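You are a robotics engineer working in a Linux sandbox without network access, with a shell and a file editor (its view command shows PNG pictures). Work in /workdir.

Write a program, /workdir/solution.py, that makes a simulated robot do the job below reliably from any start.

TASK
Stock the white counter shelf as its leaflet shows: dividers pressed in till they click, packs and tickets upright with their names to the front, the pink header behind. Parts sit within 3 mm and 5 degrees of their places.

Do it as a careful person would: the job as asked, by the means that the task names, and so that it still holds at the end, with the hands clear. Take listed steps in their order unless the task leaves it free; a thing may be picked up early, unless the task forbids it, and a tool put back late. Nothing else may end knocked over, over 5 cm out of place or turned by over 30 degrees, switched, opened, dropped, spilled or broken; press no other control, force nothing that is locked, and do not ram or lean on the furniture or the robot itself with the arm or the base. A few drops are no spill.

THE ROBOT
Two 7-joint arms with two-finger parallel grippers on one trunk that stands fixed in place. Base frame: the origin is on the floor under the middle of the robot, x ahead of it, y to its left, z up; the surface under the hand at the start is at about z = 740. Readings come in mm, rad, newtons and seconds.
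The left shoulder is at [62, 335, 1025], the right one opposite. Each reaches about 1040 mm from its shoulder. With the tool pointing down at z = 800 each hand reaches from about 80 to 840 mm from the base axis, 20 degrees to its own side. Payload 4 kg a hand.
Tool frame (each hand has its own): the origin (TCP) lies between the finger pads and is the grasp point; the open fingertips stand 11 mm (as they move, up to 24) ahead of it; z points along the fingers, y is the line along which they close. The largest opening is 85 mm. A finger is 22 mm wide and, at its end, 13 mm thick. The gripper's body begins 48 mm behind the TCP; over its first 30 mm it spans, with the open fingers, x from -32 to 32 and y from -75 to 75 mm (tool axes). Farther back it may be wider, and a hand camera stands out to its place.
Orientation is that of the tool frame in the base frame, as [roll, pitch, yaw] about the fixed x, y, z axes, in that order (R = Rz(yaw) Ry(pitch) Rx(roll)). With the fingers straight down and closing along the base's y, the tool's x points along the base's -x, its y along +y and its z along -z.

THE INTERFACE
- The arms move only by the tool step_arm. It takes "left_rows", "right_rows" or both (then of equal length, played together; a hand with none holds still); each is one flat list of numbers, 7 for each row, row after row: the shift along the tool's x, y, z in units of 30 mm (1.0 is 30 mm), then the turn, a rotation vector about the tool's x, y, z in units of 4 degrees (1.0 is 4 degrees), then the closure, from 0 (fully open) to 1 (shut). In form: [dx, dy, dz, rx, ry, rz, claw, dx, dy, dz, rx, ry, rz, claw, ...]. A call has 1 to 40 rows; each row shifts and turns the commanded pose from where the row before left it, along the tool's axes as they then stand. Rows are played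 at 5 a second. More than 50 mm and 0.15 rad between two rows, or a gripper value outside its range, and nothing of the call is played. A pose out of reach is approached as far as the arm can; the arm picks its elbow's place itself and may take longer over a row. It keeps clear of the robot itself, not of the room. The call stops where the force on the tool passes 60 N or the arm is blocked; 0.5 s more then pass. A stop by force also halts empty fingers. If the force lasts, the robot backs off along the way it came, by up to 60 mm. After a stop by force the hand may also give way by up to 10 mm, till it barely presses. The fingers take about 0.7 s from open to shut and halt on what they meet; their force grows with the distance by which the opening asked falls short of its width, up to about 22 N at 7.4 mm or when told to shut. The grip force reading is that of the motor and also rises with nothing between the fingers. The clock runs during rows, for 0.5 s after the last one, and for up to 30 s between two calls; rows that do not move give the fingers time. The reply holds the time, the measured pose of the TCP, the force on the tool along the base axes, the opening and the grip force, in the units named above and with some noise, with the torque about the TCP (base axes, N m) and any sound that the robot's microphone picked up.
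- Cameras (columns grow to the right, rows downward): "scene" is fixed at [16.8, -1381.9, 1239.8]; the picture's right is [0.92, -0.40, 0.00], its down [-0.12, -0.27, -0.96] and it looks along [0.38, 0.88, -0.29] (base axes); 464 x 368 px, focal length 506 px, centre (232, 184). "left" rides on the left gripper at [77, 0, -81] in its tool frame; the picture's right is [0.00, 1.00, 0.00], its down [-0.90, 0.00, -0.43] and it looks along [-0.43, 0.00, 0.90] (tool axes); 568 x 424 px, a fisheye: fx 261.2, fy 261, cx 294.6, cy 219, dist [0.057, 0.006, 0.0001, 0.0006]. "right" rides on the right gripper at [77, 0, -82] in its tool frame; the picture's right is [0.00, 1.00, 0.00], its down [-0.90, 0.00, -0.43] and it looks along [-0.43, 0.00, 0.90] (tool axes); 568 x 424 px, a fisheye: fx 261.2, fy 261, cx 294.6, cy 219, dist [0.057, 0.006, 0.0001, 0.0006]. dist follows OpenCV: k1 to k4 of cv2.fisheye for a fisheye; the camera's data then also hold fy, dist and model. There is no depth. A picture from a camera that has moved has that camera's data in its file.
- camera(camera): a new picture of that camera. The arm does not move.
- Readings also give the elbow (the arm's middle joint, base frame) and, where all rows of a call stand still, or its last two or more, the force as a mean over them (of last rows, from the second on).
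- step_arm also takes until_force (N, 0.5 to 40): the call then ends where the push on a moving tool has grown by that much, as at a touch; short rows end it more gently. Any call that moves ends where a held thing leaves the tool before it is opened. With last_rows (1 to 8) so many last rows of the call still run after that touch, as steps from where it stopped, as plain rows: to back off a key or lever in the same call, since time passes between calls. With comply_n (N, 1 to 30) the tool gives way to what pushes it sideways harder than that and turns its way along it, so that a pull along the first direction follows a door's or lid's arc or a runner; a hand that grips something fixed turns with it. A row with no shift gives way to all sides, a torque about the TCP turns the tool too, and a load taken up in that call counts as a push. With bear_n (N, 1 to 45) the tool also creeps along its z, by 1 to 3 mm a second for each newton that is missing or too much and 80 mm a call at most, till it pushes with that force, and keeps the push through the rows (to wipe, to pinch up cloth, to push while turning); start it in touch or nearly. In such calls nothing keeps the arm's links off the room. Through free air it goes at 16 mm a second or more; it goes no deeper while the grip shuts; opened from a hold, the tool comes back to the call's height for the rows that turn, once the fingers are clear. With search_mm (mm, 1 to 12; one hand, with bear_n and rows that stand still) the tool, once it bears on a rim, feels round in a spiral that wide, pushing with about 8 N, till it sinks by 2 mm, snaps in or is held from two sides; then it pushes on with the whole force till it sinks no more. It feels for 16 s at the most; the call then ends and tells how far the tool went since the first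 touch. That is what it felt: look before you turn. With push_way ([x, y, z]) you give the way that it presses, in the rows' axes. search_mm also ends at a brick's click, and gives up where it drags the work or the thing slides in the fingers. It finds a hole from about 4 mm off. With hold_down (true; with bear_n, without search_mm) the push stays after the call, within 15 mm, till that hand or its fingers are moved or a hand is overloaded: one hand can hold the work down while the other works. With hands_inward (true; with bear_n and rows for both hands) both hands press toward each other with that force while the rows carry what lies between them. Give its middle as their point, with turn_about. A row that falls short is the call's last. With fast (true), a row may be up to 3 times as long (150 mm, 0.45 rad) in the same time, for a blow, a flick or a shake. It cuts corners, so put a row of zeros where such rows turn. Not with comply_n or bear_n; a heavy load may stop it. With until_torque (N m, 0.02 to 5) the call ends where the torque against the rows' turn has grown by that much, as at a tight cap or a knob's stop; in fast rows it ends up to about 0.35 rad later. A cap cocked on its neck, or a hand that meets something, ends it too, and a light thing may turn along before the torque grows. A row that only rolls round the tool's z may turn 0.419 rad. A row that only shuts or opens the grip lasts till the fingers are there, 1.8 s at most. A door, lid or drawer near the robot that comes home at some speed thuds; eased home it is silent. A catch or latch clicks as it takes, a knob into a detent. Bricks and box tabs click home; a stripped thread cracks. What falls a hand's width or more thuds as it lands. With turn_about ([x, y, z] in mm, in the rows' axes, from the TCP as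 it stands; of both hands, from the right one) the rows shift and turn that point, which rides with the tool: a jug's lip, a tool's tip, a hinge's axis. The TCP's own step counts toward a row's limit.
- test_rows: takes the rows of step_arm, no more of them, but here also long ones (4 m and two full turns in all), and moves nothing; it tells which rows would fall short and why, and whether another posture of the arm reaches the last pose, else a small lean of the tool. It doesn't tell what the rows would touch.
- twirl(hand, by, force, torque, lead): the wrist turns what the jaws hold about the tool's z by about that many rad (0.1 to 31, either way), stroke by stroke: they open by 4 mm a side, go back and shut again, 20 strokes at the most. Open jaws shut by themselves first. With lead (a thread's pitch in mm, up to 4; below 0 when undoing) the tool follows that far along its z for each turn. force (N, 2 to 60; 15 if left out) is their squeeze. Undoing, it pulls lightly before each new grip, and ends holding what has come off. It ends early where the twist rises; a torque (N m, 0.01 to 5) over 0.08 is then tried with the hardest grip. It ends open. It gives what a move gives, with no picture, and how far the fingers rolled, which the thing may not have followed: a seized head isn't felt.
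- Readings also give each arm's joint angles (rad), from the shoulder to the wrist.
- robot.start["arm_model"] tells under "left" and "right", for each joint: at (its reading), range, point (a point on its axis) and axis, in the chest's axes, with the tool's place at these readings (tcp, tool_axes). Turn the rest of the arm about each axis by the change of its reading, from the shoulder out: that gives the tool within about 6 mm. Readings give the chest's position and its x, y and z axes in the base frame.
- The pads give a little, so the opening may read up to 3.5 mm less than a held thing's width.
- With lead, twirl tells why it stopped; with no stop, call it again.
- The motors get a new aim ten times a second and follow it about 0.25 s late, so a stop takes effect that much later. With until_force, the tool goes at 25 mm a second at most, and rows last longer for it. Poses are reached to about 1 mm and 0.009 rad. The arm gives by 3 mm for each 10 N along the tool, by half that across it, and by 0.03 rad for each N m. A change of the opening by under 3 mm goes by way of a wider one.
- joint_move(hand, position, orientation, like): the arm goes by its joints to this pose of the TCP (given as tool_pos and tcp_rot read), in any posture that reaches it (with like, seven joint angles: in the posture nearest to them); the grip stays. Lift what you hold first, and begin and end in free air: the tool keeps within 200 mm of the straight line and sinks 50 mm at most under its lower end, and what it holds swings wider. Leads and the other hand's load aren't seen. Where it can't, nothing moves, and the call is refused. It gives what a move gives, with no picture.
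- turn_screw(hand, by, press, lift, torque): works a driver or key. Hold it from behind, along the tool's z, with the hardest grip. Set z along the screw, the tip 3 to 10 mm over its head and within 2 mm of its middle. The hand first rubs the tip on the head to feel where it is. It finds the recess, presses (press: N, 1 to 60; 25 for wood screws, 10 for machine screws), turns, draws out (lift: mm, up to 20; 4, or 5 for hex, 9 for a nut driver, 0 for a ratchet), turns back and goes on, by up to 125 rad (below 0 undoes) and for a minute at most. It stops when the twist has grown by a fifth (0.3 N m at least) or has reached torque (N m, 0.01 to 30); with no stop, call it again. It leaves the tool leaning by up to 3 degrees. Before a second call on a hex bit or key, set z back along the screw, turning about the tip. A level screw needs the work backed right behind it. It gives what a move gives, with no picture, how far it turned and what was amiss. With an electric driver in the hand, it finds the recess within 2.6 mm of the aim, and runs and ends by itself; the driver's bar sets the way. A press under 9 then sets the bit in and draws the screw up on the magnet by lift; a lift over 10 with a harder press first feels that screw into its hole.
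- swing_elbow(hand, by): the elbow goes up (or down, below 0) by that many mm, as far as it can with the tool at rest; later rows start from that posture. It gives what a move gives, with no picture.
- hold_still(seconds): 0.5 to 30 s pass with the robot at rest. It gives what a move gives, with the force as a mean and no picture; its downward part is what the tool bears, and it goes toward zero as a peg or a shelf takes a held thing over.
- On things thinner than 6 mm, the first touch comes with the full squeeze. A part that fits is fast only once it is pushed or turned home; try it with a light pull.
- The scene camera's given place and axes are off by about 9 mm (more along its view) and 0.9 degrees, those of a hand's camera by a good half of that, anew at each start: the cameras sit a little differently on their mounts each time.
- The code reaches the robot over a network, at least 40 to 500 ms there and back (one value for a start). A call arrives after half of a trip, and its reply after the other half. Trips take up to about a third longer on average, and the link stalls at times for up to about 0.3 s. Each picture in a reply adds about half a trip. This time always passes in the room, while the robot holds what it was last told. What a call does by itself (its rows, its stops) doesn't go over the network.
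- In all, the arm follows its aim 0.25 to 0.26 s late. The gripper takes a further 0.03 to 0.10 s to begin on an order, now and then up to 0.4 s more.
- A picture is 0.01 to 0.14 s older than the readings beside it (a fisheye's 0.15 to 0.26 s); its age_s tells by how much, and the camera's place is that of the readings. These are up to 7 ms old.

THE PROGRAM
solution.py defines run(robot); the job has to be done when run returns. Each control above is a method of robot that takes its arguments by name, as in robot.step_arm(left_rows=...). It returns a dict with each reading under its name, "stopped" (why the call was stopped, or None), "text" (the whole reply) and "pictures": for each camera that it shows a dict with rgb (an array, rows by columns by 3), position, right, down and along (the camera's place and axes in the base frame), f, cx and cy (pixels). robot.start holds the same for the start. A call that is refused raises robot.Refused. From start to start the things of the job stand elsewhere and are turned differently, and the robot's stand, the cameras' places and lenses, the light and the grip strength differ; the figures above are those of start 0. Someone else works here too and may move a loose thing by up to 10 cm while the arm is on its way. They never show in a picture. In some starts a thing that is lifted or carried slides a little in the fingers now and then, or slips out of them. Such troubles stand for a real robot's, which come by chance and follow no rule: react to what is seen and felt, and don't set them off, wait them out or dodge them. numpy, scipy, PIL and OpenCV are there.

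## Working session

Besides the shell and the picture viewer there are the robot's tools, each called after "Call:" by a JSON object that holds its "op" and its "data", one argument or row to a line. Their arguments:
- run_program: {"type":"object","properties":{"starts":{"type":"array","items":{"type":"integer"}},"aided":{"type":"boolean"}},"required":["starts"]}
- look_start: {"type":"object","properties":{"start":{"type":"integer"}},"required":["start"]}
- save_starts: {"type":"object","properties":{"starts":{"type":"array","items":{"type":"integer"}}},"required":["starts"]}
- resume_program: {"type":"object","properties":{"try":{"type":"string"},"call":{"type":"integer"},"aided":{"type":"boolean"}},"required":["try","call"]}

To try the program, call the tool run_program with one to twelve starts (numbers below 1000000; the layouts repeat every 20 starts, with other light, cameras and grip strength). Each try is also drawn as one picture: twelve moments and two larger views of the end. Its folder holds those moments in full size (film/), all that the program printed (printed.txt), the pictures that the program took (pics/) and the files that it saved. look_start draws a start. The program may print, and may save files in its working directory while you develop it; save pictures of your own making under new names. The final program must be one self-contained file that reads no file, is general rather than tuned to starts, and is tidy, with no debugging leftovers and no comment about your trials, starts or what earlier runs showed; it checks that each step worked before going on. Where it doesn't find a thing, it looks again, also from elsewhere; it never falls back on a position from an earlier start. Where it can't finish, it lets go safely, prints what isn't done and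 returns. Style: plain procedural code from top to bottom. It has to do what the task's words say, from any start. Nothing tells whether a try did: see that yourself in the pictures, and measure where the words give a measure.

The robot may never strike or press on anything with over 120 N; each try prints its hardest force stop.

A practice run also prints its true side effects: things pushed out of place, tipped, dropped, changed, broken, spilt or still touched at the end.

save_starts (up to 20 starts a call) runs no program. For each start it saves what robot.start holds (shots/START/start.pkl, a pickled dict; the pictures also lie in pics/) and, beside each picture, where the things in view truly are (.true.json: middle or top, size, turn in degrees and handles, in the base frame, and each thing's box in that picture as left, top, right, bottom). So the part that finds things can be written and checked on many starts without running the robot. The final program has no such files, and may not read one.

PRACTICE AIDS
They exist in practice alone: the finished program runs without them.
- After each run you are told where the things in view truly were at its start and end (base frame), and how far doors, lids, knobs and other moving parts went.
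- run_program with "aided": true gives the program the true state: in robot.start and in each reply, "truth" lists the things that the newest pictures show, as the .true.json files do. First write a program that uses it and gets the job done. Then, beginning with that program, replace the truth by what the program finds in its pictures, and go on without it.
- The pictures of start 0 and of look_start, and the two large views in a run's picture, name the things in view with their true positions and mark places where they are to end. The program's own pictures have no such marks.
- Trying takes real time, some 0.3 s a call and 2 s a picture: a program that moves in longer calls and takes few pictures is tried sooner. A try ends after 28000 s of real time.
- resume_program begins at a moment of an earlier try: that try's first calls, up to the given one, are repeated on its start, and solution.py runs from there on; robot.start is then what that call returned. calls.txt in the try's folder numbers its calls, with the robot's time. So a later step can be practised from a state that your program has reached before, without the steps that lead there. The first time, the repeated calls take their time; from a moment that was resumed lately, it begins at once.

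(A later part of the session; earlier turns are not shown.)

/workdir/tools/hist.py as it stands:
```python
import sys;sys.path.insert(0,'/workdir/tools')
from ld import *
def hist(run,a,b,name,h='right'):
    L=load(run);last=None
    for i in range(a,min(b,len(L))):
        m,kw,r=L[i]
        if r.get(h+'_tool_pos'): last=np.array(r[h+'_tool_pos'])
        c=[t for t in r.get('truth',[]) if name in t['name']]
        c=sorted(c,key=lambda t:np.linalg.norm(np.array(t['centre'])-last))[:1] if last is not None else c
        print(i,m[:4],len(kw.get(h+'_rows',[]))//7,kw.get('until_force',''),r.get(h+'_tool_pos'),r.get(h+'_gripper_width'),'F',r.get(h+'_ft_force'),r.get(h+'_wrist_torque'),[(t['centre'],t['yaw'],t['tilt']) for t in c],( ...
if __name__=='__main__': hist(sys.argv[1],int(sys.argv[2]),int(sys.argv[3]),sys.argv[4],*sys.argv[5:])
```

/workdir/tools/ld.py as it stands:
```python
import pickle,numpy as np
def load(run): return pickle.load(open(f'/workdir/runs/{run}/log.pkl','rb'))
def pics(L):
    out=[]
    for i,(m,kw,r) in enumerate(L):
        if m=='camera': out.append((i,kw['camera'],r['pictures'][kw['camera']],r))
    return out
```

View /workdir/view/a.png

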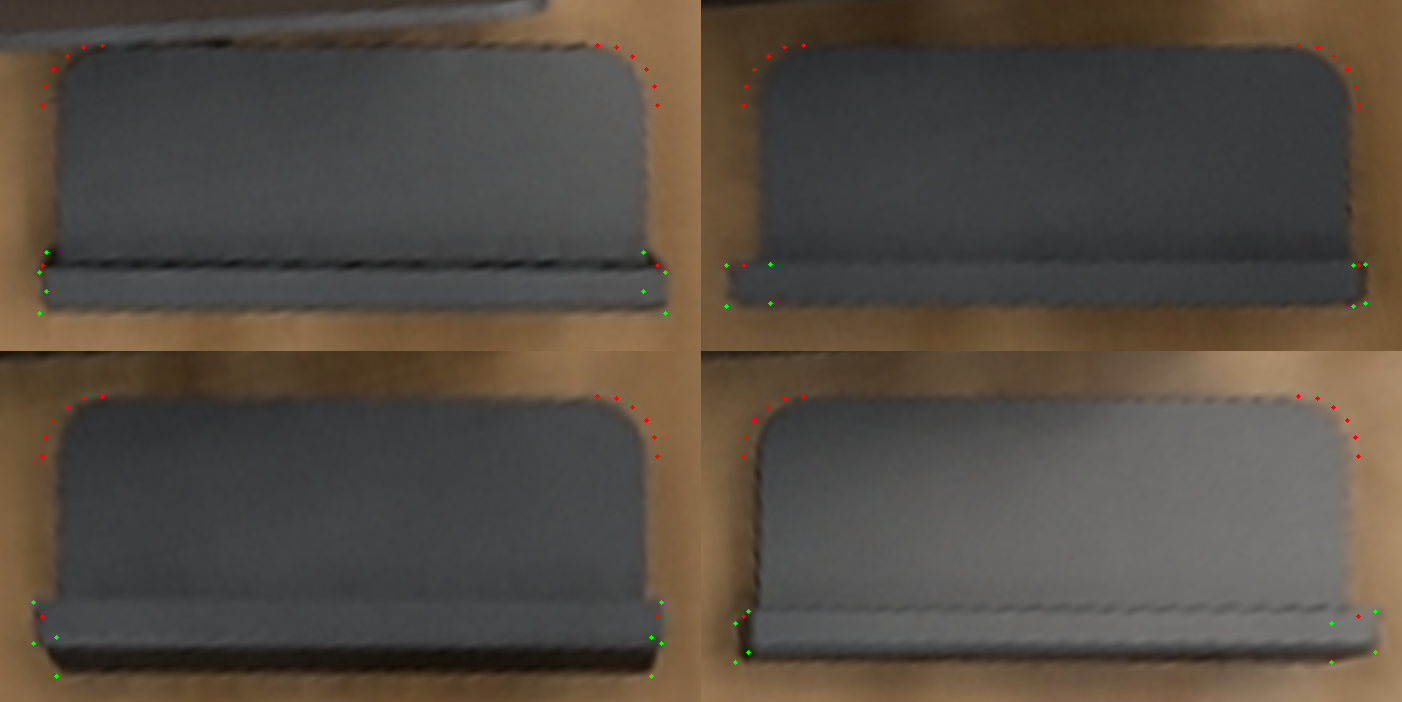

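```bash
cd /workdir/tools && python hist.py 015_start6 164 180 divider | cut -c1-175;  for s in 6 17; do echo == $s; grep -E "again|MISHAP|DROPPED|meeting|closed.*left" ../runs/015_start$s/notes.txt | cut -c1-130 | head -14; done; echo == 13; grep -E "again|MISHAP|DROPPED|meeting|closed|hover" ../runs/015_start13/notes.txt | cut -c1-130 | head -34;  grep -E "meeting" ../runs/015_start*/notes.txt
```

```text
164 step 2  [462.5, -73.2, 788.1] 3.1 F [0.4, 0.4, -0.7] [-0.01, 0.01, -0.01] [([462.0, -73.0, 766.0], -10.0, 0)]  
165 step 38  [604.4, -98.4, 829.1] 3.1 F [0.5, -0.5, -1.1] [0.0, -0.01, 0.02] [([605.0, -98.0, 807.0], -88.0, 0)]  
166 step 4  [612.9, -97.8, 828.2] 3.1 F [-2.0, -1.0, -0.3] [-0.04, 0.07, -0.02] [([613.0, -98.0, 806.0], -88.0, 1)]  
167 step 3  [612.9, -97.4, 828.2] 3.1 F [-3.7, -0.6, -0.7] [0.0, 0.12, 0.01] [([613.0, -97.0, 806.0], -88.0, 0)]  
168 step 3  [612.7, -97.7, 828.3] 3.1 F [-4.4, 0.2, -0.9] [-0.03, 0.24, -0.05] [([613.0, -98.0, 806.0], -88.0, 0)]  
169 step 3  [612.8, -97.9, 828.9] 3.1 F [-6.3, -0.9, -1.5] [-0.03, 0.28, -0.04] [([613.0, -98.0, 807.0], -88.0, 0)]  
170 step 36 4 [612.7, -97.6, 828.4] 3.1 F [0.2, -0.3, 0.9] [0.02, 0.02, -0.01] [([613.0, -98.0, 806.0], -88.0, 0)] stopped in row 4  as was asked 
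171 step 4  [612.6, -96.5, 834.8] 3.1 F [0.2, -0.5, -0.3] [-0.03, 0.0, 0.02] [([613.0, -96.0, 813.0], -88.0, 0)]  
172 step 4  [612.8, -98.3, 829.3] 3.1 F [-3.9, 0.4, 0.3] [-0.01, 0.16, 0.05] [([613.0, -98.0, 807.0], -88.0, 0)]  
173 step 3  [612.7, -97.9, 828.8] 3.1 F [-7.3, -1.5, 2.7] [-0.02, 0.19, -0.06] [([613.0, -98.0, 807.0], -88.0, 0)]  
174 step 3  [613.0, -97.8, 828.8] 3.1 F [-9.7, -1.5, 2.0] [-0.04, 0.33, -0.11] [([613.0, -98.0, 807.0], -88.0, 1)]  
175 step 3  [613.2, -97.5, 828.1] 3.1 F [-13.7, -2.9, 2.7] [-0.13, 0.39, -0.1] [([613.0, -98.0, 806.0], -88.0, 0)]  
176 step 35 4 [612.9, -97.1, 825.4] 3.1 F [-0.7, 0.1, 0.1] [0.0, 0.04, -0.04] [([613.0, -97.0, 803.0], -88.0, 0)] stopped in row 7  as was asked 
177 step 33 4 [612.9, -96.2, 817.0] 3.1 F [-2.1, -0.3, 0.7] [0.03, 0.1, -0.01] [([613.0, -96.0, 795.0], -88.0, 0)] stopped in row 10  as was aske 
178 step 24 4 [613.3, -96.6, 814.5] 3.1 F [-2.5, 0.3, 0.6] [0.04, 0.08, -0.02] [([613.0, -97.0, 792.0], -88.0, 1)] stopped in row 5  as was asked 
179 step 22 4 [613.4, -97.0, 814.2] 3.1 F [-4.1, -0.6, 0.9] [0.01, 0.05, -0.01] [([613.0, -97.0, 792.0], -88.0, 1)] stopped in row 4  as was asked 
== 6
[71] MISHAP released
[72] DROPPED divider [436.5, -190.77, 841.49] 0.3 NOW [439.0, -128.0, 766.0] yaw -110.0 tilt 0
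[83] again divider [437.22, -207.79, 744.59] -98.45 97.91 0.61 T[0.6, -2.3, -0.4] y0 t96
[92] again divider [437.11, -207.99, 744.52] -98.47 97.68 0.61 T[0.6, -2.2, -0.6] y0 t96
[92] MISHAP no hand can take the divider
[101] again divider [437.09, -207.78, 744.72] -98.44 97.59 0.6 T[0.8, -2.2, -0.4] y0 t96
[110] again divider [437.17, -207.91, 744.64] -98.47 97.39 0.59 T[0.7, -2.3, -0.5] y0 t96
[110] MISHAP no hand can take the divider
[123] MISHAP released
[124] DROPPED divider [525.02, -129.91, 858.78] 0.2 NOW [515.0, -129.0, 784.0] yaw -100.0 tilt 19
[134] again divider [517.89, -129.97, 785.23] -100.84 18.59 0.73 T[-0.4, -3.3, -0.3] y1 t19
[159] again divider [463.09, -73.15, 766.0] -10.27 0.0 0.67 T[-0.1, 0.1, 0.0] y0 t0
[189] MISHAP the right hand fell short
[190] MISHAP the right hand fell short
== 17
[73] MISHAP released
[74] DROPPED divider [356.52, -184.76, 840.84] 0.0 NOW [355.0, -184.0, 744.0] yaw 83.0 tilt 96
[85] again divider [496.22, -57.55, 760.91] -7.62 21.76 0.43 T[-121.8, -68.1, 40.7] y83 t0
[94] again divider [500.84, -9.93, 786.0] 177.07 0.0 0.35 T[135.6, 105.1, -20.0] y78 t0
[103] again divider [149.39, -408.03, 705.96] 2.88 148.27 0.32 T[-233.9, 93.4, 45.9] y-89 t0
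[112] again divider [93.74, -427.98, 766.0] -144.72 0.0 0.2 T[-354.2, -48.3, -22.0] y48 t96
[112] MISHAP the divider was not found
[121] again divider [497.76, -56.61, 761.8] 179.89 11.15 0.44 T[135.8, 50.2, 25.9] y75 t0
[130] again divider [499.71, -37.95, 786.0] -2.92 0.0 0.34 T[-136.0, -77.1, -20.0] y78 t0
[139] again divider [142.7, -410.31, 710.01] 2.18 86.67 0.35 T[-87.7, 68.6, 237.1] y-88 t0
[148] again divider [117.4, -418.96, 729.6] 24.53 63.76 0.26 T[152.3, 115.5, 274.5] y58 t96
[148] MISHAP the divider was not found
[148] MISHAP no hand can take the divider
[157] again divider [359.11, -108.25, 766.0] 75.31 0.0 0.63 T[0.5, -0.8, 0.0] y-0 t0
== 13
[63] hover divider [0.22, 0.02, 0.0] -0.04 0.97 0.27 T[0.6, -0.5, 0.0] y0 t0
[65] closed divider right [-0.01, 0.58, -0.5] 3.2 [0.5, -0.7, 0.4]
[69] MISHAP released
[70] DROPPED divider [342.8, -226.95, 840.29] 0.1 NOW [342.0, -215.0, 766.0] yaw -78.0 tilt 0
[81] again divider [341.27, -215.86, 766.0] -78.42 0.0 0.71 T[-0.7, 0.9, 0.0] y0 t0
[84] hover divider [0.1, 0.14, 0.0] 0.0 0.97 0.35 T[-0.8, 0.8, 0.0] y0 t0
[86] closed divider right [-0.11, 0.11, -0.7] 2.9 [-0.3, -0.1, 0.5]
[107] hover divider [0.27, -0.12, 0.0] 0.06 0.99 0.16 T[-0.4, 1.1, 0.0] y0 t0
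[111] closed divider right [0.35, -0.65, -0.1] 3.3 [0.2, -0.1, 0.0]
[115] MISHAP released
[116] DROPPED divider [503.4, -113.47, 858.02] 0.0 NOW [508.0, -113.0, 791.0] yaw -101.0 tilt 4
[127] again divider [507.96, -113.56, 790.78] -101.25 4.1 0.62 T[-0.6, -0.1, 0.2] y0 t4
[136] again divider [508.32, -113.71, 790.73] 78.74 5.03 0.59 T[0.6, 0.5, 0.2] y0 t4
[139] hover divider [-0.09, 1.26, -0.11] 0.06 0.91 0.6 T[0.7, -0.8, 0.3] y0 t4
[143] closed divider right [0.1, 0.09, -0.05] 3.3 [0.3, 0.2, -0.7]
[163] again divider [386.78, -106.99, 766.0] -11.21 0.0 0.77 T[0.2, 0.0, 0.0] y0 t0
[166] hover divider [0.28, -0.22, 0.0] 0.04 0.97 0.73 T[-0.1, 0.2, 0.0] y0 t0
[172] closed divider right [0.99, -0.39, -0.1] 3.1 [-0.8, -0.5, 0.1]
[194] hover divider [-0.36, 2.2, 0.0] -0.43 1.0 0.06 T[1.8, 236.2, 11.0] y-11 t0
[200] closed divider right [0.06, -0.11, -0.43] 3.1 [-0.8, 0.0, 0.6]
[230] hover white pack [0.05, -0.27, 0.0] 0.02 0.86 0.84 T[-0.4, 0.4, 0.2] y-0 t0
[232] closed white pack right [-0.37, 0.38, 0.15] 43.4 [-0.8, -0.3, 2.7]
[236] MISHAP released
[237] DROPPED white pack [386.78, -421.74, 850.14] 0.0 NOW [351.0, -427.0, 762.0] yaw -89.0 tilt 90
[248] again white pack [351.3, -426.97, 762.57] 92.85 89.01 0.89 T[-0.0, -0.6, -0.3] y-2 t90
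[252] hover white pack [0.38, -0.0, 0.06] -0.0 0.89 0.96 T[-0.4, -0.6, -0.4] y-2 t90
[254] MISHAP the fingers met something at the white pack
[264] again white pack [351.35, -426.84, 762.52] 86.43 90.5 0.89 T[0.2, -0.5, 0.4] y5 t90
[268] hover white pack [0.13, -0.0, 0.01] 0.0 0.88 0.96 T[0.0, -0.5, 0.4] y5 t90
[270] MISHAP the fingers met something at the white pack
[280] again white pack [351.1, -426.98, 762.48] -76.75 89.26 0.89 T[0.0, 0.5, -0.1] y-12 t90
[284] hover white pack [0.01, 0.0, 0.07] -0.0 0.85 0.97 T[0.0, 0.5, -0.2] y-12 t90
[286] MISHAP the fingers met something at the white pack
[296] again white pack [351.3, -426.9, 762.35] 95.13 90.83 0.9 T[0.1, -0.3, 0.3] y-4 t90
```

```bash
cd /workdir && ls -la . dev tools && cat build.sh && wc -l dev/*.py && cat dev/p1_base.py
```

```text
.:
total 112
drwxr-xr-x  9 agent agent  4096 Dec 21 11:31 .
drwxr-xr-x 22 root  root   4096 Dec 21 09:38 ..
-rwxr-xr-x  1 agent agent   237 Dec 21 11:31 build.sh
drwxr-xr-x  2 agent agent  4096 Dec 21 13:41 dev
drwxr-xr-x  2 agent agent  4096 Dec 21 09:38 pics
drwxr-xr-x 45 agent agent  4096 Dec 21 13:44 runs
drwxr-xr-x 62 agent agent  4096 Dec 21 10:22 shots
-rw-r--r--  1 agent agent 72162 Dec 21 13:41 solution.py
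drwxr-xr-x  3 agent agent  4096 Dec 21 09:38 start0
drwxr-xr-x  2 agent agent  4096 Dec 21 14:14 tools
drwxr-xr-x  2 agent agent  4096 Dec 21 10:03 view

dev:
total 128
drwxr-xr-x 2 agent agent  4096 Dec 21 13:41 .
drwxr-xr-x 9 agent agent  4096 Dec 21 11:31 ..
-rw-r--r-- 1 agent agent  6230 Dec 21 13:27 p1_base.py
-rw-r--r-- 1 agent agent 20497 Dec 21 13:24 p2_see.py
-rw-r--r-- 1 agent agent  5884 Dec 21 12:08 p3_room.py
-rw-r--r-- 1 agent agent 11684 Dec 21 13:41 p4_find.py
-rw-r--r-- 1 agent agent 23698 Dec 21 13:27 p5_job.py
-rw-r--r-- 1 agent agent  2534 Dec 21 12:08 rec.py
-rw-r--r-- 1 agent agent  1313 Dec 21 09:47 x1.py
-rw-r--r-- 1 agent agent  2071 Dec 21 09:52 x2.py
-rw-r--r-- 1 agent agent  1007 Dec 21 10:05 x3.py
-rw-r--r-- 1 agent agent  1299 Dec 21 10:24 x4.py
-rw-r--r-- 1 agent agent  2968 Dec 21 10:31 x5.py
-rw-r--r-- 1 agent agent  3430 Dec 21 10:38 x6.py
-rw-r--r-- 1 agent agent  2003 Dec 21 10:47 x7.py
-rw-r--r-- 1 agent agent  2333 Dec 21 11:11 x8.py
-rw-r--r-- 1 agent agent  1633 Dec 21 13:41 x9.py
-rw-r--r-- 1 agent agent  2757 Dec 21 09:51 xlib.py

tools:
total 120
drwxr-xr-x 2 agent agent 4096 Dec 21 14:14 .
drwxr-xr-x 9 agent agent 4096 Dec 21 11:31 ..
-rw-r--r-- 1 agent agent  474 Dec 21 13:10 a_.py
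-rw-r--r-- 1 agent agent 1986 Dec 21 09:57 ba.py
-rw-r--r-- 1 agent agent 1560 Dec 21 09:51 geo.py
-rw-r--r-- 1 agent agent  855 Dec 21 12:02 hist.py
-rw-r--r-- 1 agent agent  261 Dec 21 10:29 ld.py
-rw-r--r-- 1 agent agent 3811 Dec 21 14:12 lib.py
-rw-r--r-- 1 agent agent  843 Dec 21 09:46 mont.py
-rw-r--r-- 1 agent agent 5902 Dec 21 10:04 shelffit.py
-rw-r--r-- 1 agent agent 1114 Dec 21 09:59 shelfmeas.py
-rw-r--r-- 1 agent agent  645 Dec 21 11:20 t1.py
-rw-r--r-- 1 agent agent  455 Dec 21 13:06 t10.py
-rw-r--r-- 1 agent agent 1337 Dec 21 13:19 t11.py
-rw-r--r-- 1 agent agent 1645 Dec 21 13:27 t12.py
-rw-r--r-- 1 agent agent 1408 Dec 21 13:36 t13.py
-rw-r--r-- 1 agent agent 1242 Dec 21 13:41 t14.py
-rw-r--r-- 1 agent agent 1023 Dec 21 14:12 t15.py
-rw-r--r-- 1 agent agent  570 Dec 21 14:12 t16.py
-rw-r--r-- 1 agent agent  912 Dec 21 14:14 t17.py
-rw-r--r-- 1 agent agent 2385 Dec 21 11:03 t2.py
-rw-r--r-- 1 agent agent  664 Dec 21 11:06 t3.py
-rw-r--r-- 1 agent agent 1623 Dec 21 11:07 t4.py
-rw-r--r-- 1 agent agent 1082 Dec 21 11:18 t5.py
-rw-r--r-- 1 agent agent 1541 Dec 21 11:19 t6.py
-rw-r--r-- 1 agent agent 3885 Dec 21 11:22 t7.py
-rw-r--r-- 1 agent agent 1442 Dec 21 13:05 t8.py
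-rw-r--r-- 1 agent agent 1716 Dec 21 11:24 t9.py
-rw-r--r-- 1 agent agent  598 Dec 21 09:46 truth.py
#!/bin/sh
cd /workdir
cat dev/p1_base.py > solution.py; printf '\n\n' >> solution.py
cat dev/p2_see.py dev/p3_room.py dev/p4_find.py dev/p5_job.py $1 dev/rec.py >> solution.py
python -c "import ast;ast.parse(open('solution.py').read())"
  210 dev/p1_base.py
  415 dev/p2_see.py
  131 dev/p3_room.py
  219 dev/p4_find.py
  513 dev/p5_job.py
   50 dev/rec.py
   31 dev/x1.py
   39 dev/x2.py
   22 dev/x3.py
   16 dev/x4.py
   55 dev/x5.py
   69 dev/x6.py
   37 dev/x7.py
   42 dev/x8.py
   40 dev/x9.py
   57 dev/xlib.py
 1946 total
from contextlib import suppress
from functools import lru_cache
from itertools import product

import numpy as np
import cv2
from scipy.spatial.transform import Rotation

inv = np.linalg.inv
norm = np.linalg.norm

FULL_OPENING = 85.0
HANDS = ('right', 'left')
SHOULDER = {'right': np.array([62, -335, 1025]), 'left': np.array([62, 335, 1025])}
WRIST_RANGE = 158.0

robot = None
reading = {}
asked_opening = {}
mount = {}
wood_tone = {}
heard = []


class Mishap(Exception):
    """A step did not work out; the part has to be looked at anew."""


def shift(x=0.0, y=0.0, z=0.0):
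    T = np.eye(4)
    T[:3, 3] = x, y, z
    return T


def turn(axis, degrees):
    T = np.eye(4)
    T[:3, :3] = Rotation.from_euler(axis, degrees, degrees=True).as_matrix()
    return T


def twist(v):
    """The pose given by a shift (mm) and a rotation vector (rad)."""
    T = shift(*v[:3])
    T[:3, :3] = cv2.Rodrigues(np.array(v[3:6], float))[0]
    return T


def rotvec(T):
    return Rotation.from_matrix(T[:3, :3]).as_rotvec()


def apply(T, points):
    return np.asarray(points, float) @ T[:3, :3].T + T[:3, 3]


def unit(v):
    return v / (norm(v, axis=-1, keepdims=True) + 1e-9)


def heading(T):
    """The turn about the vertical, in degrees, judged by the pose's y axis."""
    return np.degrees(np.arctan2(-T[..., 0, 1], T[..., 1, 1]))


def tilt(T):
    """How far the pose's z axis stands from upright, in degrees."""
    return np.degrees(np.arccos(np.clip(T[2, 2], -1, 1)))


def upward_axis(T):
    """That axis of the pose, or its opposite, which points upward the most, in the pose's own frame."""
    k = abs(T[2, :3]).argmax()
    return np.eye(3)[k] * np.sign(T[2, k])


def levelled(T):
    """The pose turned on the spot till its upward axis is vertical."""
    up = T[:3, :3] @ upward_axis(T)
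    tip = twist(np.r_[0, 0, 0, unit(np.cross(up, [0, 0, 1])) * np.arccos(min(up[2], 1))])
    return shift(*T[:3, 3]) @ tip @ shift(*-T[:3, 3]) @ T


def apart(A, B):
    """Distance (mm) and angle (degrees) between two poses."""
    return norm(A[:3, 3] - B[:3, 3]), np.degrees(norm(rotvec(inv(A) @ B)))


DOWN = turn('y', 180)


def pointing_down(x, y, z, yaw):
    return shift(x, y, z) @ turn('z', yaw) @ DOWN


def tool(hand):
    T = shift(*reading[hand + '_tool_pos'])
    T[:3, :3] = Rotation.from_euler('xyz', reading[hand + '_tcp_rot']).as_matrix()
    return T


def opening(hand):
    return reading[hand + '_gripper_width']


def bearing(hand, T):
    return np.degrees(np.arctan2(T[..., 1, 3] - SHOULDER[hand][1], T[..., 0, 3] - SHOULDER[hand][0]))


def wrist_turn(hand, T):
    """How far the wrist stands from the middle of its range, where the camera faces away from the shoulder."""
    return (heading(T) - bearing(hand, T)) % 360 - 180


def extension(hand, T):
    return norm(T[..., :3, 3] - 309.5 * T[..., :3, 2] - SHOULDER[hand], axis=-1)


def in_reach(hand, T):
    return (256 < extension(hand, T)) & (extension(hand, T) < 722) & (abs(wrist_turn(hand, T)) < WRIST_RANGE)


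def reaches(hand, *poses):
    return in_reach(hand, np.array(poses)).all()


def stretch(hand, A, B, speed):
    """Poses, one a row, that lead straight from A to B and start and end gently."""
    yaw_a, yaw_b = (bearing(hand, T) + wrist_turn(hand, T) for T in (A, B))
    lean_a, lean_b = turn('z', -yaw_a) @ A, turn('z', -yaw_b) @ B
    lean = rotvec(inv(lean_a) @ lean_b)
    length = max(norm(B[:3, 3] - A[:3, 3]), 320 * (np.radians(abs(yaw_b - yaw_a)) + norm(lean)))
    sizes = np.ones(1)
    while sizes.sum() < length:
        k = np.arange(len(sizes) + 1)
        sizes = np.minimum(speed, np.minimum(6 * 2.0 ** k, 1.5 * 2.0 ** k[::-1]))
    poses = []
    for s in np.cumsum(sizes) / sizes.sum():
        T = turn('z', yaw_a + s * (yaw_b - yaw_a)) @ lean_a @ twist(np.r_[0, 0, 0, s * lean])
        T[:3, 3] = A[:3, 3] + s * (B[:3, 3] - A[:3, 3])
        poses.append(T)
    return poses


def way_through(hand, goals, speed):
    poses = [tool(hand)]
    for goal in goals:
        poses += stretch(hand, poses[-1], goal, speed)
    return poses[1:]


def rows_through(hand, poses):
    """The rows, as one flat list, that take the tool from where it is through these poses."""
    rows = []
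    for A, B in zip([tool(hand)] + poses, poses):
        step = inv(A) @ B
        rows += [*(step[:3, 3] / 30), *(np.degrees(rotvec(step)) / 4), 1 - asked_opening[hand] / FULL_OPENING]
    return [float(value) for value in rows]


def take(reply):
    reading.update(reply)
    heard.append(str(reply.get('heard', '')))
    if 'left the tool' in (reply['stopped'] or ''):
        raise Mishap('the part slipped out of the fingers')
    return not reply['stopped']


def play(hand, poses, **options):
    """Takes the tool through these poses and tells whether nothing stopped it."""
    for i in range(0, len(poses), 39):
        piece = poses[i:i + 39]
        if not take(robot.step_arm(**{hand + '_rows': rows_through(hand, piece + piece[-1:])}, **options)):
            return False
        if max(apart(tool(hand), piece[-1])) > 7:
            raise Mishap(f'the {hand} hand fell short')
    return True


def move(hand, *goals, speed=42.0):
    if not play(hand, way_through(hand, goals, speed)):
        raise Mishap(f'the {hand} hand was stopped')


def can_move(hand, *goals):
    poses = way_through(hand, goals, 42)
    return 'every row is in reach' in robot.test_rows(**{hand + '_rows': rows_through(hand, poses[::-3][:40][::-1])})['text']


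def settle(hand, goal, within=0.8):
    """Takes out what is left of the error after a move."""
    for _ in range(4):
        distance, angle = apart(tool(hand), goal)
        if distance > within or angle > within / 2:
            move(hand, goal, speed=6)


def feel(hand, goal, force, speed):
    """Goes toward the goal and tells whether the tool met something; a touch counts when it repeats."""
    for _ in range(8):
        before = tool(hand)
        if play(hand, way_through(hand, [goal], speed), until_force=force):
            return False
        if apart(before, tool(hand))[0] < 1.2:
            break
    return True


def set_opening(hand, width):
    asked_opening[hand] = float(np.clip(width, 0, FULL_OPENING))
    play(hand, [tool(hand)])
```

```bash
cd /workdir && cat dev/p2_see.py
```

```text
# Shapes. A box is its lowest and its highest corner. The shelf's frame lies on the table under the
# middle of its lanes, a part's frame in its middle; x is the width, y points to the back, z up.

TABLE = 740.0
LANES = {'white': -144.0, 'yellow': -48.0, 'blue': 48.0, 'black': 144.0}
CORNERS = np.array([[x, y, z] for x in (0, 1) for y in (0, 1) for z in (0, 1)])


def box(x0, x1, y0, y1, z0, z1):
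    return np.array([[x0, y0, z0], [x1, y1, z1]], float)


def centred(*size):
    return np.outer([-0.5, 0.5], size)


def grown(b, by):
    return b + np.outer([-1, 1], np.ones(3) * by)


def corners(b):
    return b[0] + CORNERS * (b[1] - b[0])


def lattice(b, step):
    """Points that fill a box up to its faces."""
    axes = [np.linspace(low, high, int(np.ceil((high - low) / step)) + 1) for low, high in b.T]
    return np.stack(np.meshgrid(*axes), -1).reshape(-1, 3)


def frame_of(b, step):
    """Points along a box's twelve edges."""
    points = lattice(b, step)
    return points[(np.isclose(points, b[0]) | np.isclose(points, b[1])).sum(1) >= 2]


def pillow():
    """Points on a pack: a box with round edges and slightly bulging sides."""
    half, radius = np.array([37.3, 21.6, 35.7]), 9.5
    p = np.sin(lattice(centred(2, 2, 2), 0.17) * np.pi / 2)
    p = p[abs(p).max(1) > 0.999] * half
    core = np.clip(p, radius - half, half - radius)
    p = core + radius * unit(p - core)
    return p * (1 - (p / half) ** 2 @ [[0, 0.035, 0], [0.04, 0, 0], [0, 0.075, 0]])


def blade():
    arc = np.radians(np.arange(0, 91, 18))
    side = np.r_[[[61.5, -18]], np.c_[49.5 + 12 * np.cos(arc), 14 + 12 * np.sin(arc)]]
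    return np.array([[x, sign * y, z] for x in (-1.5, 1.5) for sign in (-1, 1) for y, z in side])


SHELF_WALLS = [box(-196, 196, -80.5, 73.5, 0, 10), box(-196, 196, -66.5, -62.5, 0, 28),
               box(-196, -192, -66.5, 62.5, 0, 60), box(192, 196, -66.5, 62.5, 0, 60),
               box(-196, 196, 62.5, 73.5, 0, 75), box(-93.7, 93.7, 62.5, 73.5, 0, 91)]
SHELF_WALLS += [box(u - 31.4, u + 31.4, -79.9, -70.1, 0, 22) for u in LANES.values()]
SHELF_SLOTS = [box(-91.2, 91.2, 64.8, 71.2, 75, 91)]
SHELF_SLOTS += [box(u - 28.8, u + 28.8, -77.3, -72.7, 11, 22) for u in LANES.values()]
SHELF_BOXES = SHELF_WALLS + [box(-192, 192, -62.5, 62.5, 0, 20)]

SIZE = {'divider': (12, 123, 52), 'pack': (84, 44, 71.5), 'ticket': (56, 3, 36), 'header': (180, 4, 62)}
PIECES = {'divider': [blade(), corners(box(-6, 6, -61.5, 61.5, -26, -18))],
          'pack': [pillow()],
          'ticket': [corners(centred(*SIZE['ticket']))],
          'header': [corners(centred(*SIZE['header']))],
          'shelf': [corners(b) for b in SHELF_BOXES]}
BOXES = {kind: [np.array([p.min(0), p.max(0)]) for p in pieces] for kind, pieces in PIECES.items()}
BOXES.update({'pack': [centred(*SIZE['pack'])], 'table': [box(-2000, 2000, -2000, 2000, -50, 0)],
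              'leaflet': [box(-210, 210, -3, 6, z, z + 39) for z in range(0, 310, 39)],
              'ticket rack': [box(-31.5, 31.5, -5, 5, -26, -6), box(-52, 52, -18, 18, -26, -18)],
              'header rack': [box(-93, 93, -5.5, 5.5, -39, -15), box(-106, 106, -18, 18, -39, -31)]})
CORE = {'divider': (5, 123, 52), 'pack': (72, 41, 68), 'ticket': (56, 3, 36), 'header': (180, 4, 62),
        'shelf': (392, 150, 56)}
STRIPE = np.array([[-34, -15.6, 34.7], [34, -15.6, 34.7], [34, -9.8, 35.7], [-34, -9.8, 35.7]])
CHANCE = np.random.default_rng(0)
SEEDS = 9000


def fingertip(width):
    """How far the fingertips stand ahead of the TCP at this opening."""
    return 24.3 - 57 * (1 - np.sqrt(1 - ((width / 2 - 6) / 57) ** 2))


def gripper_boxes(width):
    """Boxes in the tool frame that hold the fingers, their links and the gripper's body."""
    w, tip = width / 2, fingertip(width)
    side = [box(-11, 11, w, w + 13, tip - 20, tip), box(-11, 11, w, w + 16, tip - 40, tip - 20),
            box(-14, 14, w, w + 32, tip - 58, tip - 40), box(-20, 20, 0.6 * w, w + 10, tip - 75, tip - 45),
            box(-20, 20, 12, 72, -100, tip - 66)]
    return side + [b[::-1] * [0, -1, 0] + b * [1, 0, 1] for b in side] + [box(-38, 38, -45, 45, -150, -72)]


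# Pictures. Colours are told apart by log(R/G), log(G/B) and log brightness, all taken against the
# table's wood; each shade has a middle and a spread.

SHADES = [('wood', (0, 0, 0), (0.06, 0.08, 0.45)), ('wood', (0.12, 0.12, -0.8), (0.06, 0.1, 0.45)),
          ('white', (-0.22, -0.35, 0.55), (0.08, 0.08, 0.35)), ('white', (-0.2, -0.32, -0.02), (0.08, 0.08, 0.22)),
          ('black', (-0.2, -0.32, -0.88), (0.1, 0.1, 0.32)), ('black', (-0.07, -0.12, -1.25), (0.08, 0.11, 0.33)),
          ('blue', (-0.66, -0.63, 0.15), (0.14, 0.09, 0.5)), ('yellow', (-0.1, 0.38, 0.2), (0.05, 0.14, 0.5)),
          ('pink', (0.55, -0.62, 0.1), (0.22, 0.13, 0.5)), ('teal', (-0.7, -0.28, -0.1), (0.2, 0.07, 0.5)),
          ('orange', (0.2, 0.03, 0.25), (0.06, 0.1, 0.35)), ('ochre', (0.04, 0.39, 0.05), (0.04, 0.12, 0.4))]
GREYS = ['white', 'black']
STRIPES = {'white': 'orange', 'yellow': 'ochre', 'blue': 'white', 'black': 'teal'}


def tones(picture):
    r, g, b = np.log(cv2.GaussianBlur(picture['rgb'].astype(np.float32), (0, 0), 0.6) + 6).transpose(2, 0, 1)
    return np.dstack([r - g, g - b, (r + g + b) / 3])


def look(hand):
    picture = robot.camera(camera=hand)['pictures'][hand]
    pose = shift(*picture['position'])
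    pose[:3, :3] = Rotation.from_matrix(np.c_[picture['right'], picture['down'], picture['along']]).as_matrix()
    view = {'hand': hand, 'pose': pose, 'picture': picture, 'tool': tool(hand), 'opening': opening(hand)}
    tone = tones(picture)
    if hand not in wood_tone:
        wood_tone[hand] = np.median(tone[(abs(tone[..., :2] - [0.28, 0.42]) < [0.2, 0.24]).all(2)], 0)
    odds = {}
    for colour, middle, spread in SHADES:
        distance = (((tone - np.float32(wood_tone[hand] + middle)) / np.float32(spread)) ** 2).sum(2)
        odds[colour] = odds.get(colour, 0) + (1 + distance / 6) ** -5
    total = sum(odds.values())
    view['shares'] = {colour: (255 * odd / total).astype(np.uint8) for colour, odd in odds.items()}
    return view


def share(view, colours):
    """For each pixel, how likely it is to be of one of these colours."""
    return sum(view['shares'][colour].astype(np.float32) for colour in colours) / 255


def eye(view):
    return view['pose'] @ mount[view['hand']]


def project(view, points, camera=None):
    picture = view['picture']
    p = apply(inv(eye(view) if camera is None else camera), points)
    r = np.hypot(p[..., 0], p[..., 1]) + 1e-9
    angle = np.arctan2(r, p[..., 2])
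    scale = angle * np.polyval([*picture['dist'][::-1], 1], angle ** 2) / r
    return p[..., :2] * scale[..., None] * [picture['f'], picture['fy']] + [picture['cx'] - 0.5, picture['cy'] - 0.5]


def sample(image, pixels, mode=cv2.INTER_LINEAR):
    return cv2.remap(image, pixels.astype(np.float32), None, mode)


def crosses(points, origins, boxes):
    """Which of the segments from the points to the origins pass through a box."""
    way = origins - points + 1e-9
    hit = np.zeros(way.shape[:-1], bool)
    for low, high in boxes:
        a, b = (low - points) / way, (high - points) / way
        enter, leave = np.minimum(a, b).max(-1), np.maximum(a, b).min(-1)
        hit |= (leave > np.maximum(enter, 0)) & (enter < 1)
    return hit


def hidden(points, origin, pose, boxes, margin):
    return crosses(apply(inv(pose), points), apply(inv(pose), origin), [grown(b, margin) for b in boxes])


def cover(mask, view, pose, boxes):
    """Clears the pixels of the mask in which these boxes appear."""
    for b in boxes:
        pixels = project(view, apply(pose, frame_of(b, 25)))
        cv2.fillConvexPoly(mask, cv2.convexHull(np.round(pixels).astype(np.int32)), 0)


def clear_pixels(view):
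    """A mask of the pixels that show neither the gripper nor the dark rim of the lens."""
    if 'clear' not in view:
        picture = view['picture']
        mask = np.zeros(picture['rgb'].shape[:2], np.uint8)
        cv2.circle(mask, (round(picture['cx']), round(picture['cy'])), round(1.12 * picture['f']), 1, -1)
        cover(mask, view, view['tool'], gripper_boxes(view['opening']))
        view['clear'] = cv2.erode(mask, np.ones((5, 5), np.uint8), borderValue=0)
    return view['clear']


# Fitting shapes to the edges in pictures.

def along_ring(ring, step):
    """Points along a closed chain of corners, each with the chain's direction there."""
    ways = np.roll(ring, -1, 0) - ring
    lengths = norm(ways, axis=1) + 1e-9
    ends = np.cumsum(lengths)
    s = np.arange(step / 2, ends[-1], step)
    k = np.searchsorted(ends, s)
    ways = ways[k] / lengths[k, None]
    return ring[k] + (s - ends[k] + lengths[k])[:, None] * ways, ways


def outline(kind, origin, step):
    """Points on a shape's outline as seen from the origin, with the shape to their left."""
    found = []
    for i, piece in enumerate(PIECES[kind]):
        rays = piece - origin
        ahead = (rays / norm(rays, axis=1, keepdims=True)).mean(0)
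        first = np.cross(ahead, np.eye(3)[abs(ahead).argmin()])
        flat = rays @ np.c_[first, np.cross(ahead, first)] / (rays @ ahead).clip(1e-3)[:, None]
        hull = cv2.convexHull(flat.astype(np.float32), clockwise=True, returnPoints=False)[:, 0]
        points, ways = along_ring(piece[hull], step)
        outward = np.cross(points - origin, ways)
        beside = points + 0.7 * outward / (norm(outward, axis=1, keepdims=True) + 1e-9)
        free = ~crosses(origin + 9 * (beside - origin), origin, BOXES[kind][:i] + BOXES[kind][i + 1:])
        found.append((points[free], ways[free]))
    return tuple(np.concatenate(a) for a in zip(*found))


def shelf_rims(origin):
    """Points on those upper edges of the shelf that show from the origin, with the top face to their left."""
    rims = [along_ring(corners(b)[[3, 7, 5, 1]], 5) for b in SHELF_SLOTS]
    for b in SHELF_WALLS:
        points, ways = along_ring(corners(b)[[1, 5, 7, 3]], 5)
        beside = points + np.cross(ways, [0, 0, 1]) - [0, 0, 0.5]
        free = ~crosses(beside, beside + 0.01, SHELF_BOXES)
        rims.append((points[free], ways[free]))
    points, ways = (np.concatenate(a) for a in zip(*rims))
    shown = ~crosses(points, origin, [grown(b, -0.25) for b in SHELF_BOXES])
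    return points[shown], ways[shown]


def find_edges(view, image, pose, points, ways, reach):
    """Looks across each predicted edge point for the picture's edge; in a one-channel image, for a rising one.

    Gives the points for which one was found, their edge pixels, the directions across them, and how
    many points were in view."""
    pixels = project(view, apply(pose, points))
    along = project(view, apply(pose, points + ways)) - pixels
    along /= norm(along, axis=1, keepdims=True) + 1e-9
    across = along[:, ::-1] * [1, -1]
    steps = np.arange(-4 * reach - 2, 4 * reach + 3) / 4
    lines = pixels[:, None] + steps[:, None] * across[:, None]
    if not len(lines):
        return points, pixels, across, 0
    values = sum(sample(image, lines + k * along[:, None], cv2.INTER_CUBIC) for k in (-1, 0, 1)) / 3
    change = values[:, 4:] - values[:, :-4]
    strength = change if image.ndim == 2 else norm(change, axis=2) / np.sqrt(3)
    k = strength[:, 1:-1].argmax(1) + 1
    before, peak, after = (strength[np.arange(len(k)), k + i] for i in (-1, 0, 1))
    offset = steps[k + 2] + 0.125 * (before - after) / (before - 2 * peak + after - 1e-9)
    seen = sample(clear_pixels(view), lines, cv2.INTER_NEAREST).all(1)
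    found = seen & (peak > 4) & (peak > before) & (peak >= after)
    return points[found], (pixels + offset[:, None] * across)[found], across[found], seen.sum()


def solve(errors, start, give, scale):
    """Robust least squares; give tells how far each unknown may be expected to lie from zero."""
    x, free = np.array(start, float), np.flatnonzero(give)
    prior = (0.7 / np.asarray(give, float)[free]) ** 2
    for _ in range(4):
        e = errors(x)
        J = np.array([(errors(x + 1e-5 * d) - e) / 1e-5 for d in np.eye(len(x))[free]]).T
        weighted = J.T / (1 + (e / scale) ** 2)
        x[free] -= np.linalg.solve(weighted @ J + np.diag(prior), weighted @ e + prior * x[free])
    return x, errors(x)


def edge_errors(matches, pose, mounted=None):
    return np.concatenate([((project(view, apply(pose, points), mounted if mounted is None else view['pose'] @ mounted) - pixels)
                            * across).sum(1) for view, points, pixels, across, _ in matches])


def in_the_way(view, points, others):
    """Which of the points lie behind one of the other things, or next to its outline."""
    origin = eye(view)[:3, 3]
    blocked = np.zeros(len(points), bool)
    for other in others:
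        if norm(other['pose'][:2, 3] - points[:, :2], axis=1).min(initial=1e9) < 320:
            blocked |= hidden(points + 2 * unit(origin - points), origin, other['pose'], BOXES[other['kind']], 1.0)
    return blocked


def fit_shelf(views, guess, others=(), calibrate=False):
    """Fits the shelf's pose to one hand's views and, with calibrate, also how its camera sits on its mount.

    The outline against the wood gives the rough fit, the rims the fine one."""
    hand, x = views[0]['hand'], np.zeros(12)
    mounted, give = mount[hand], np.r_[30, 30, 0, 0, 0, 0.2, calibrate * np.array([3, 3, 5, 0.007, 0.007, 0.007])]
    for rough, reach in ((True, 20), (True, 10), (True, 5), (False, 3), (False, 3), (False, 2), (False, 1.5)):
        pose, matches = guess @ twist(x), []
        for view in views:
            origin = apply(inv(pose), eye(view)[:3, 3])
            if rough:
                points, ways = outline('shelf', origin, 4)
                image = -20 * share(view, ['wood'])
            else:
                points, ways = shelf_rims(origin)
                image = view['picture']['rgb'][..., 2].astype(np.float32)
            shown = ~in_the_way(view, apply(pose, points), others)
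            matches.append((view, *find_edges(view, image, pose, points[shown], ways[shown], reach)))
        if sum(len(match[1]) for match in matches) < 30:
            return guess, 0.0
        x, e = solve(lambda x: edge_errors(matches, guess @ twist(x), mounted @ twist(x[6:])), x, give, 0.25 * reach)
        mount[hand] = mounted @ twist(x[6:])
        for view in views * calibrate:
            view.pop('clear', None)
    return guess @ twist(x), (abs(e) < 1).sum() / sum(match[-1] for match in matches)


def colours_of(part):
    """The colours that a part's body may show; in the shade a ticket's are hard to tell apart."""
    return list(LANES) if part['kind'] == 'ticket' else [part['colour']]


def fit_part(part, views, guess, give, others=(), rough=True, about=None):
    """Fits a part's outline to the views; give is its freedom along and about the base's axes, or those of about.

    Gives the pose and the share of the outline that lies on an edge."""
    about = shift(*guess[:3, 3]) if about is None else about
    x, rest = np.zeros(6), inv(about) @ guess
    stripe = [STRIPES[part['colour']]] if part['kind'] == 'pack' else []
    for by_colour, reach in ((True, 12), (True, 7), (True, 4)) * rough + ((False, 4), (False, 3), (False, 2), (False, 1.5)):
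        pose, matches = about @ twist(x) @ rest, []
        for view in views:
            origin = apply(inv(pose), eye(view)[:3, 3])
            contours = [(*outline(part['kind'], origin, 2.5), colours_of(part) + stripe)]
            if stripe and unit(origin - STRIPE[0])[2] > 0.4:
                contours.append((*along_ring(STRIPE, 1.5), stripe))
            for points, ways, colours in contours:
                shown = ~in_the_way(view, apply(pose, points), others)
                image = 20 * share(view, colours) if by_colour else view['picture']['rgb'].astype(np.float32)
                matches.append((view, *find_edges(view, image, pose, points[shown], ways[shown], reach)))
        if sum(len(match[1]) for match in matches) < 12:
            return guess, 0.0
        x, e = solve(lambda x: edge_errors(matches, about @ twist(x) @ rest), x, give, 0.3 * reach)
    return about @ twist(x) @ rest, (abs(e) < 1).sum() / sum(match[-1] for match in matches)


# Searching by colour. A pose scores by how much more of the colour lies inside its outline than around it.

def colour_maps(colours, views, others):
    """For each view where these colours are, and which pixels count: not those of known things of such colour."""
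    maps = []
    for view in views:
        counts = clear_pixels(view).copy()
        for other in others:
            if other['colour'] in colours + ['mixed']:
                cover(counts, view, other['pose'], [grown(b, 1.5) for b in BOXES[other['kind']]])
        maps.append((view, np.dstack([share(view, colours) * counts, counts])))
    return maps


def mean_colour(maps, poses, points, half=None):
    """The colour's mean at these points for each pose, and in how many views they show.

    With half, the points lie on the edges of a box of that half size, and only its outline counts."""
    placed = points @ poses[:, :3, :3].transpose(0, 2, 1) + poses[:, None, :3, 3]
    total = np.zeros((len(poses), 2))
    for view, image in maps:
        values = sample(image, project(view, placed))
        if half is not None:
            origin = np.einsum('nij,ni->nj', poses[:, :3, :3], eye(view)[:3, 3] - poses[:, :3, 3])
            facing = np.isclose(abs(points), half) & (np.sign(points) * origin[:, None] > half)
            values *= (facing.sum(2) == 1)[..., None]
        total += values.mean(1)
    return total[:, 0] / (total[:, 1] + 1e-6), total[:, 1]


def contrast(maps, kind, poses):
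    core = centred(*CORE[kind])
    step = max(CORE[kind]) / 4
    inside, shown = mean_colour(maps, poses, lattice(core * 0.88, step))
    around, _ = mean_colour(maps, poses, frame_of(grown(core, 5), step), core[1] + 5)
    return (inside - around) * np.minimum(1, shown / min(2.0, 0.7 * len(maps)))


def jiggled(poses, reach, loose):
    """The poses, each moved at random over the table; if loose, also up and down and out of level."""
    steps = CHANCE.normal(size=(len(poses), 6)) * reach * np.array([1, 1, loose, loose / 40, loose / 40, 1 / 40])
    moved = poses.copy()
    moved[:, :3, 3] += steps[:, :3]
    moved[:, :3, :3] = Rotation.from_rotvec(steps[:, 3:]).as_matrix() @ poses[:, :3, :3]
    return moved


def search(kind, maps, spots, rests, loose=False, count=4):
    """The best matching poses, with their scores, among these ways to rest on these spots."""
    seeds = []
    for height in {round(rest[2, 3], 1) for rest in rests}:
        centres = np.array([shift(x, y, z + height) for x, y, z in spots])
        colour, shown = mean_colour(maps, centres, corners(centred(2, 2, 2)))
        likely = np.argsort(-colour * np.minimum(1, shown / min(2.0, 0.7 * len(maps))))[:SEEDS // len(rests)]
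        seeds += [centres[likely] @ shift(z=-height) @ rest for rest in rests if round(rest[2, 3], 1) == height]
    seeds = np.concatenate(seeds)
    scores, found = contrast(maps, kind, seeds), []
    for _ in range(count):
        pose = seeds[scores.argmax()]
        scores[(norm(seeds[:, :3, 3] - pose[:3, 3], axis=1) < 20) & (abs(seeds[:, :3, :3] * pose[:3, :3]).sum(1).min(1) > 0.8)] = -1
        for reach in (5, 3.5, 2.5, 1.5, 1):
            tries = np.r_[pose[None], jiggled(np.tile(pose, (80, 1, 1)), reach, loose)]
            score = contrast(maps, kind, tries)
            pose = tries[score.argmax()]
        found.append((score.max(), pose))
    return sorted(found, key=lambda item: -item[0])


def stripe_score(part, views, pose):
    """How much more of its stripe's colour a pack in this pose has on the stripe than beside it."""
    above = [view for view in views if unit(apply(inv(pose), eye(view)[:3, 3]) - STRIPE[0])[2] > 0.25]
    maps = colour_maps([STRIPES[part['colour']]], above, [])
    line = lattice(box(-30, 30, -14, -11.5, 35.3, 35.3), 2.5)
    on, beside = mean_colour(maps, np.array([pose, pose @ shift(y=8)]), line)[0]
    return on - beside


def face_tone(ticket, views):
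    """The mean tone of a ticket's face in the view that shows it best."""
    origins = apply(inv(ticket['pose']), [eye(view)[:3, 3] for view in views])
    view = views[(origins[:, 1] / norm(origins, axis=1) ** 3).argmin()]
    face = apply(ticket['pose'], lattice(box(-22, 22, -1.5, -1.5, -2, 14), 1))
    return sample(tones(view['picture']), project(view, face[None]))[0].mean(0)
```

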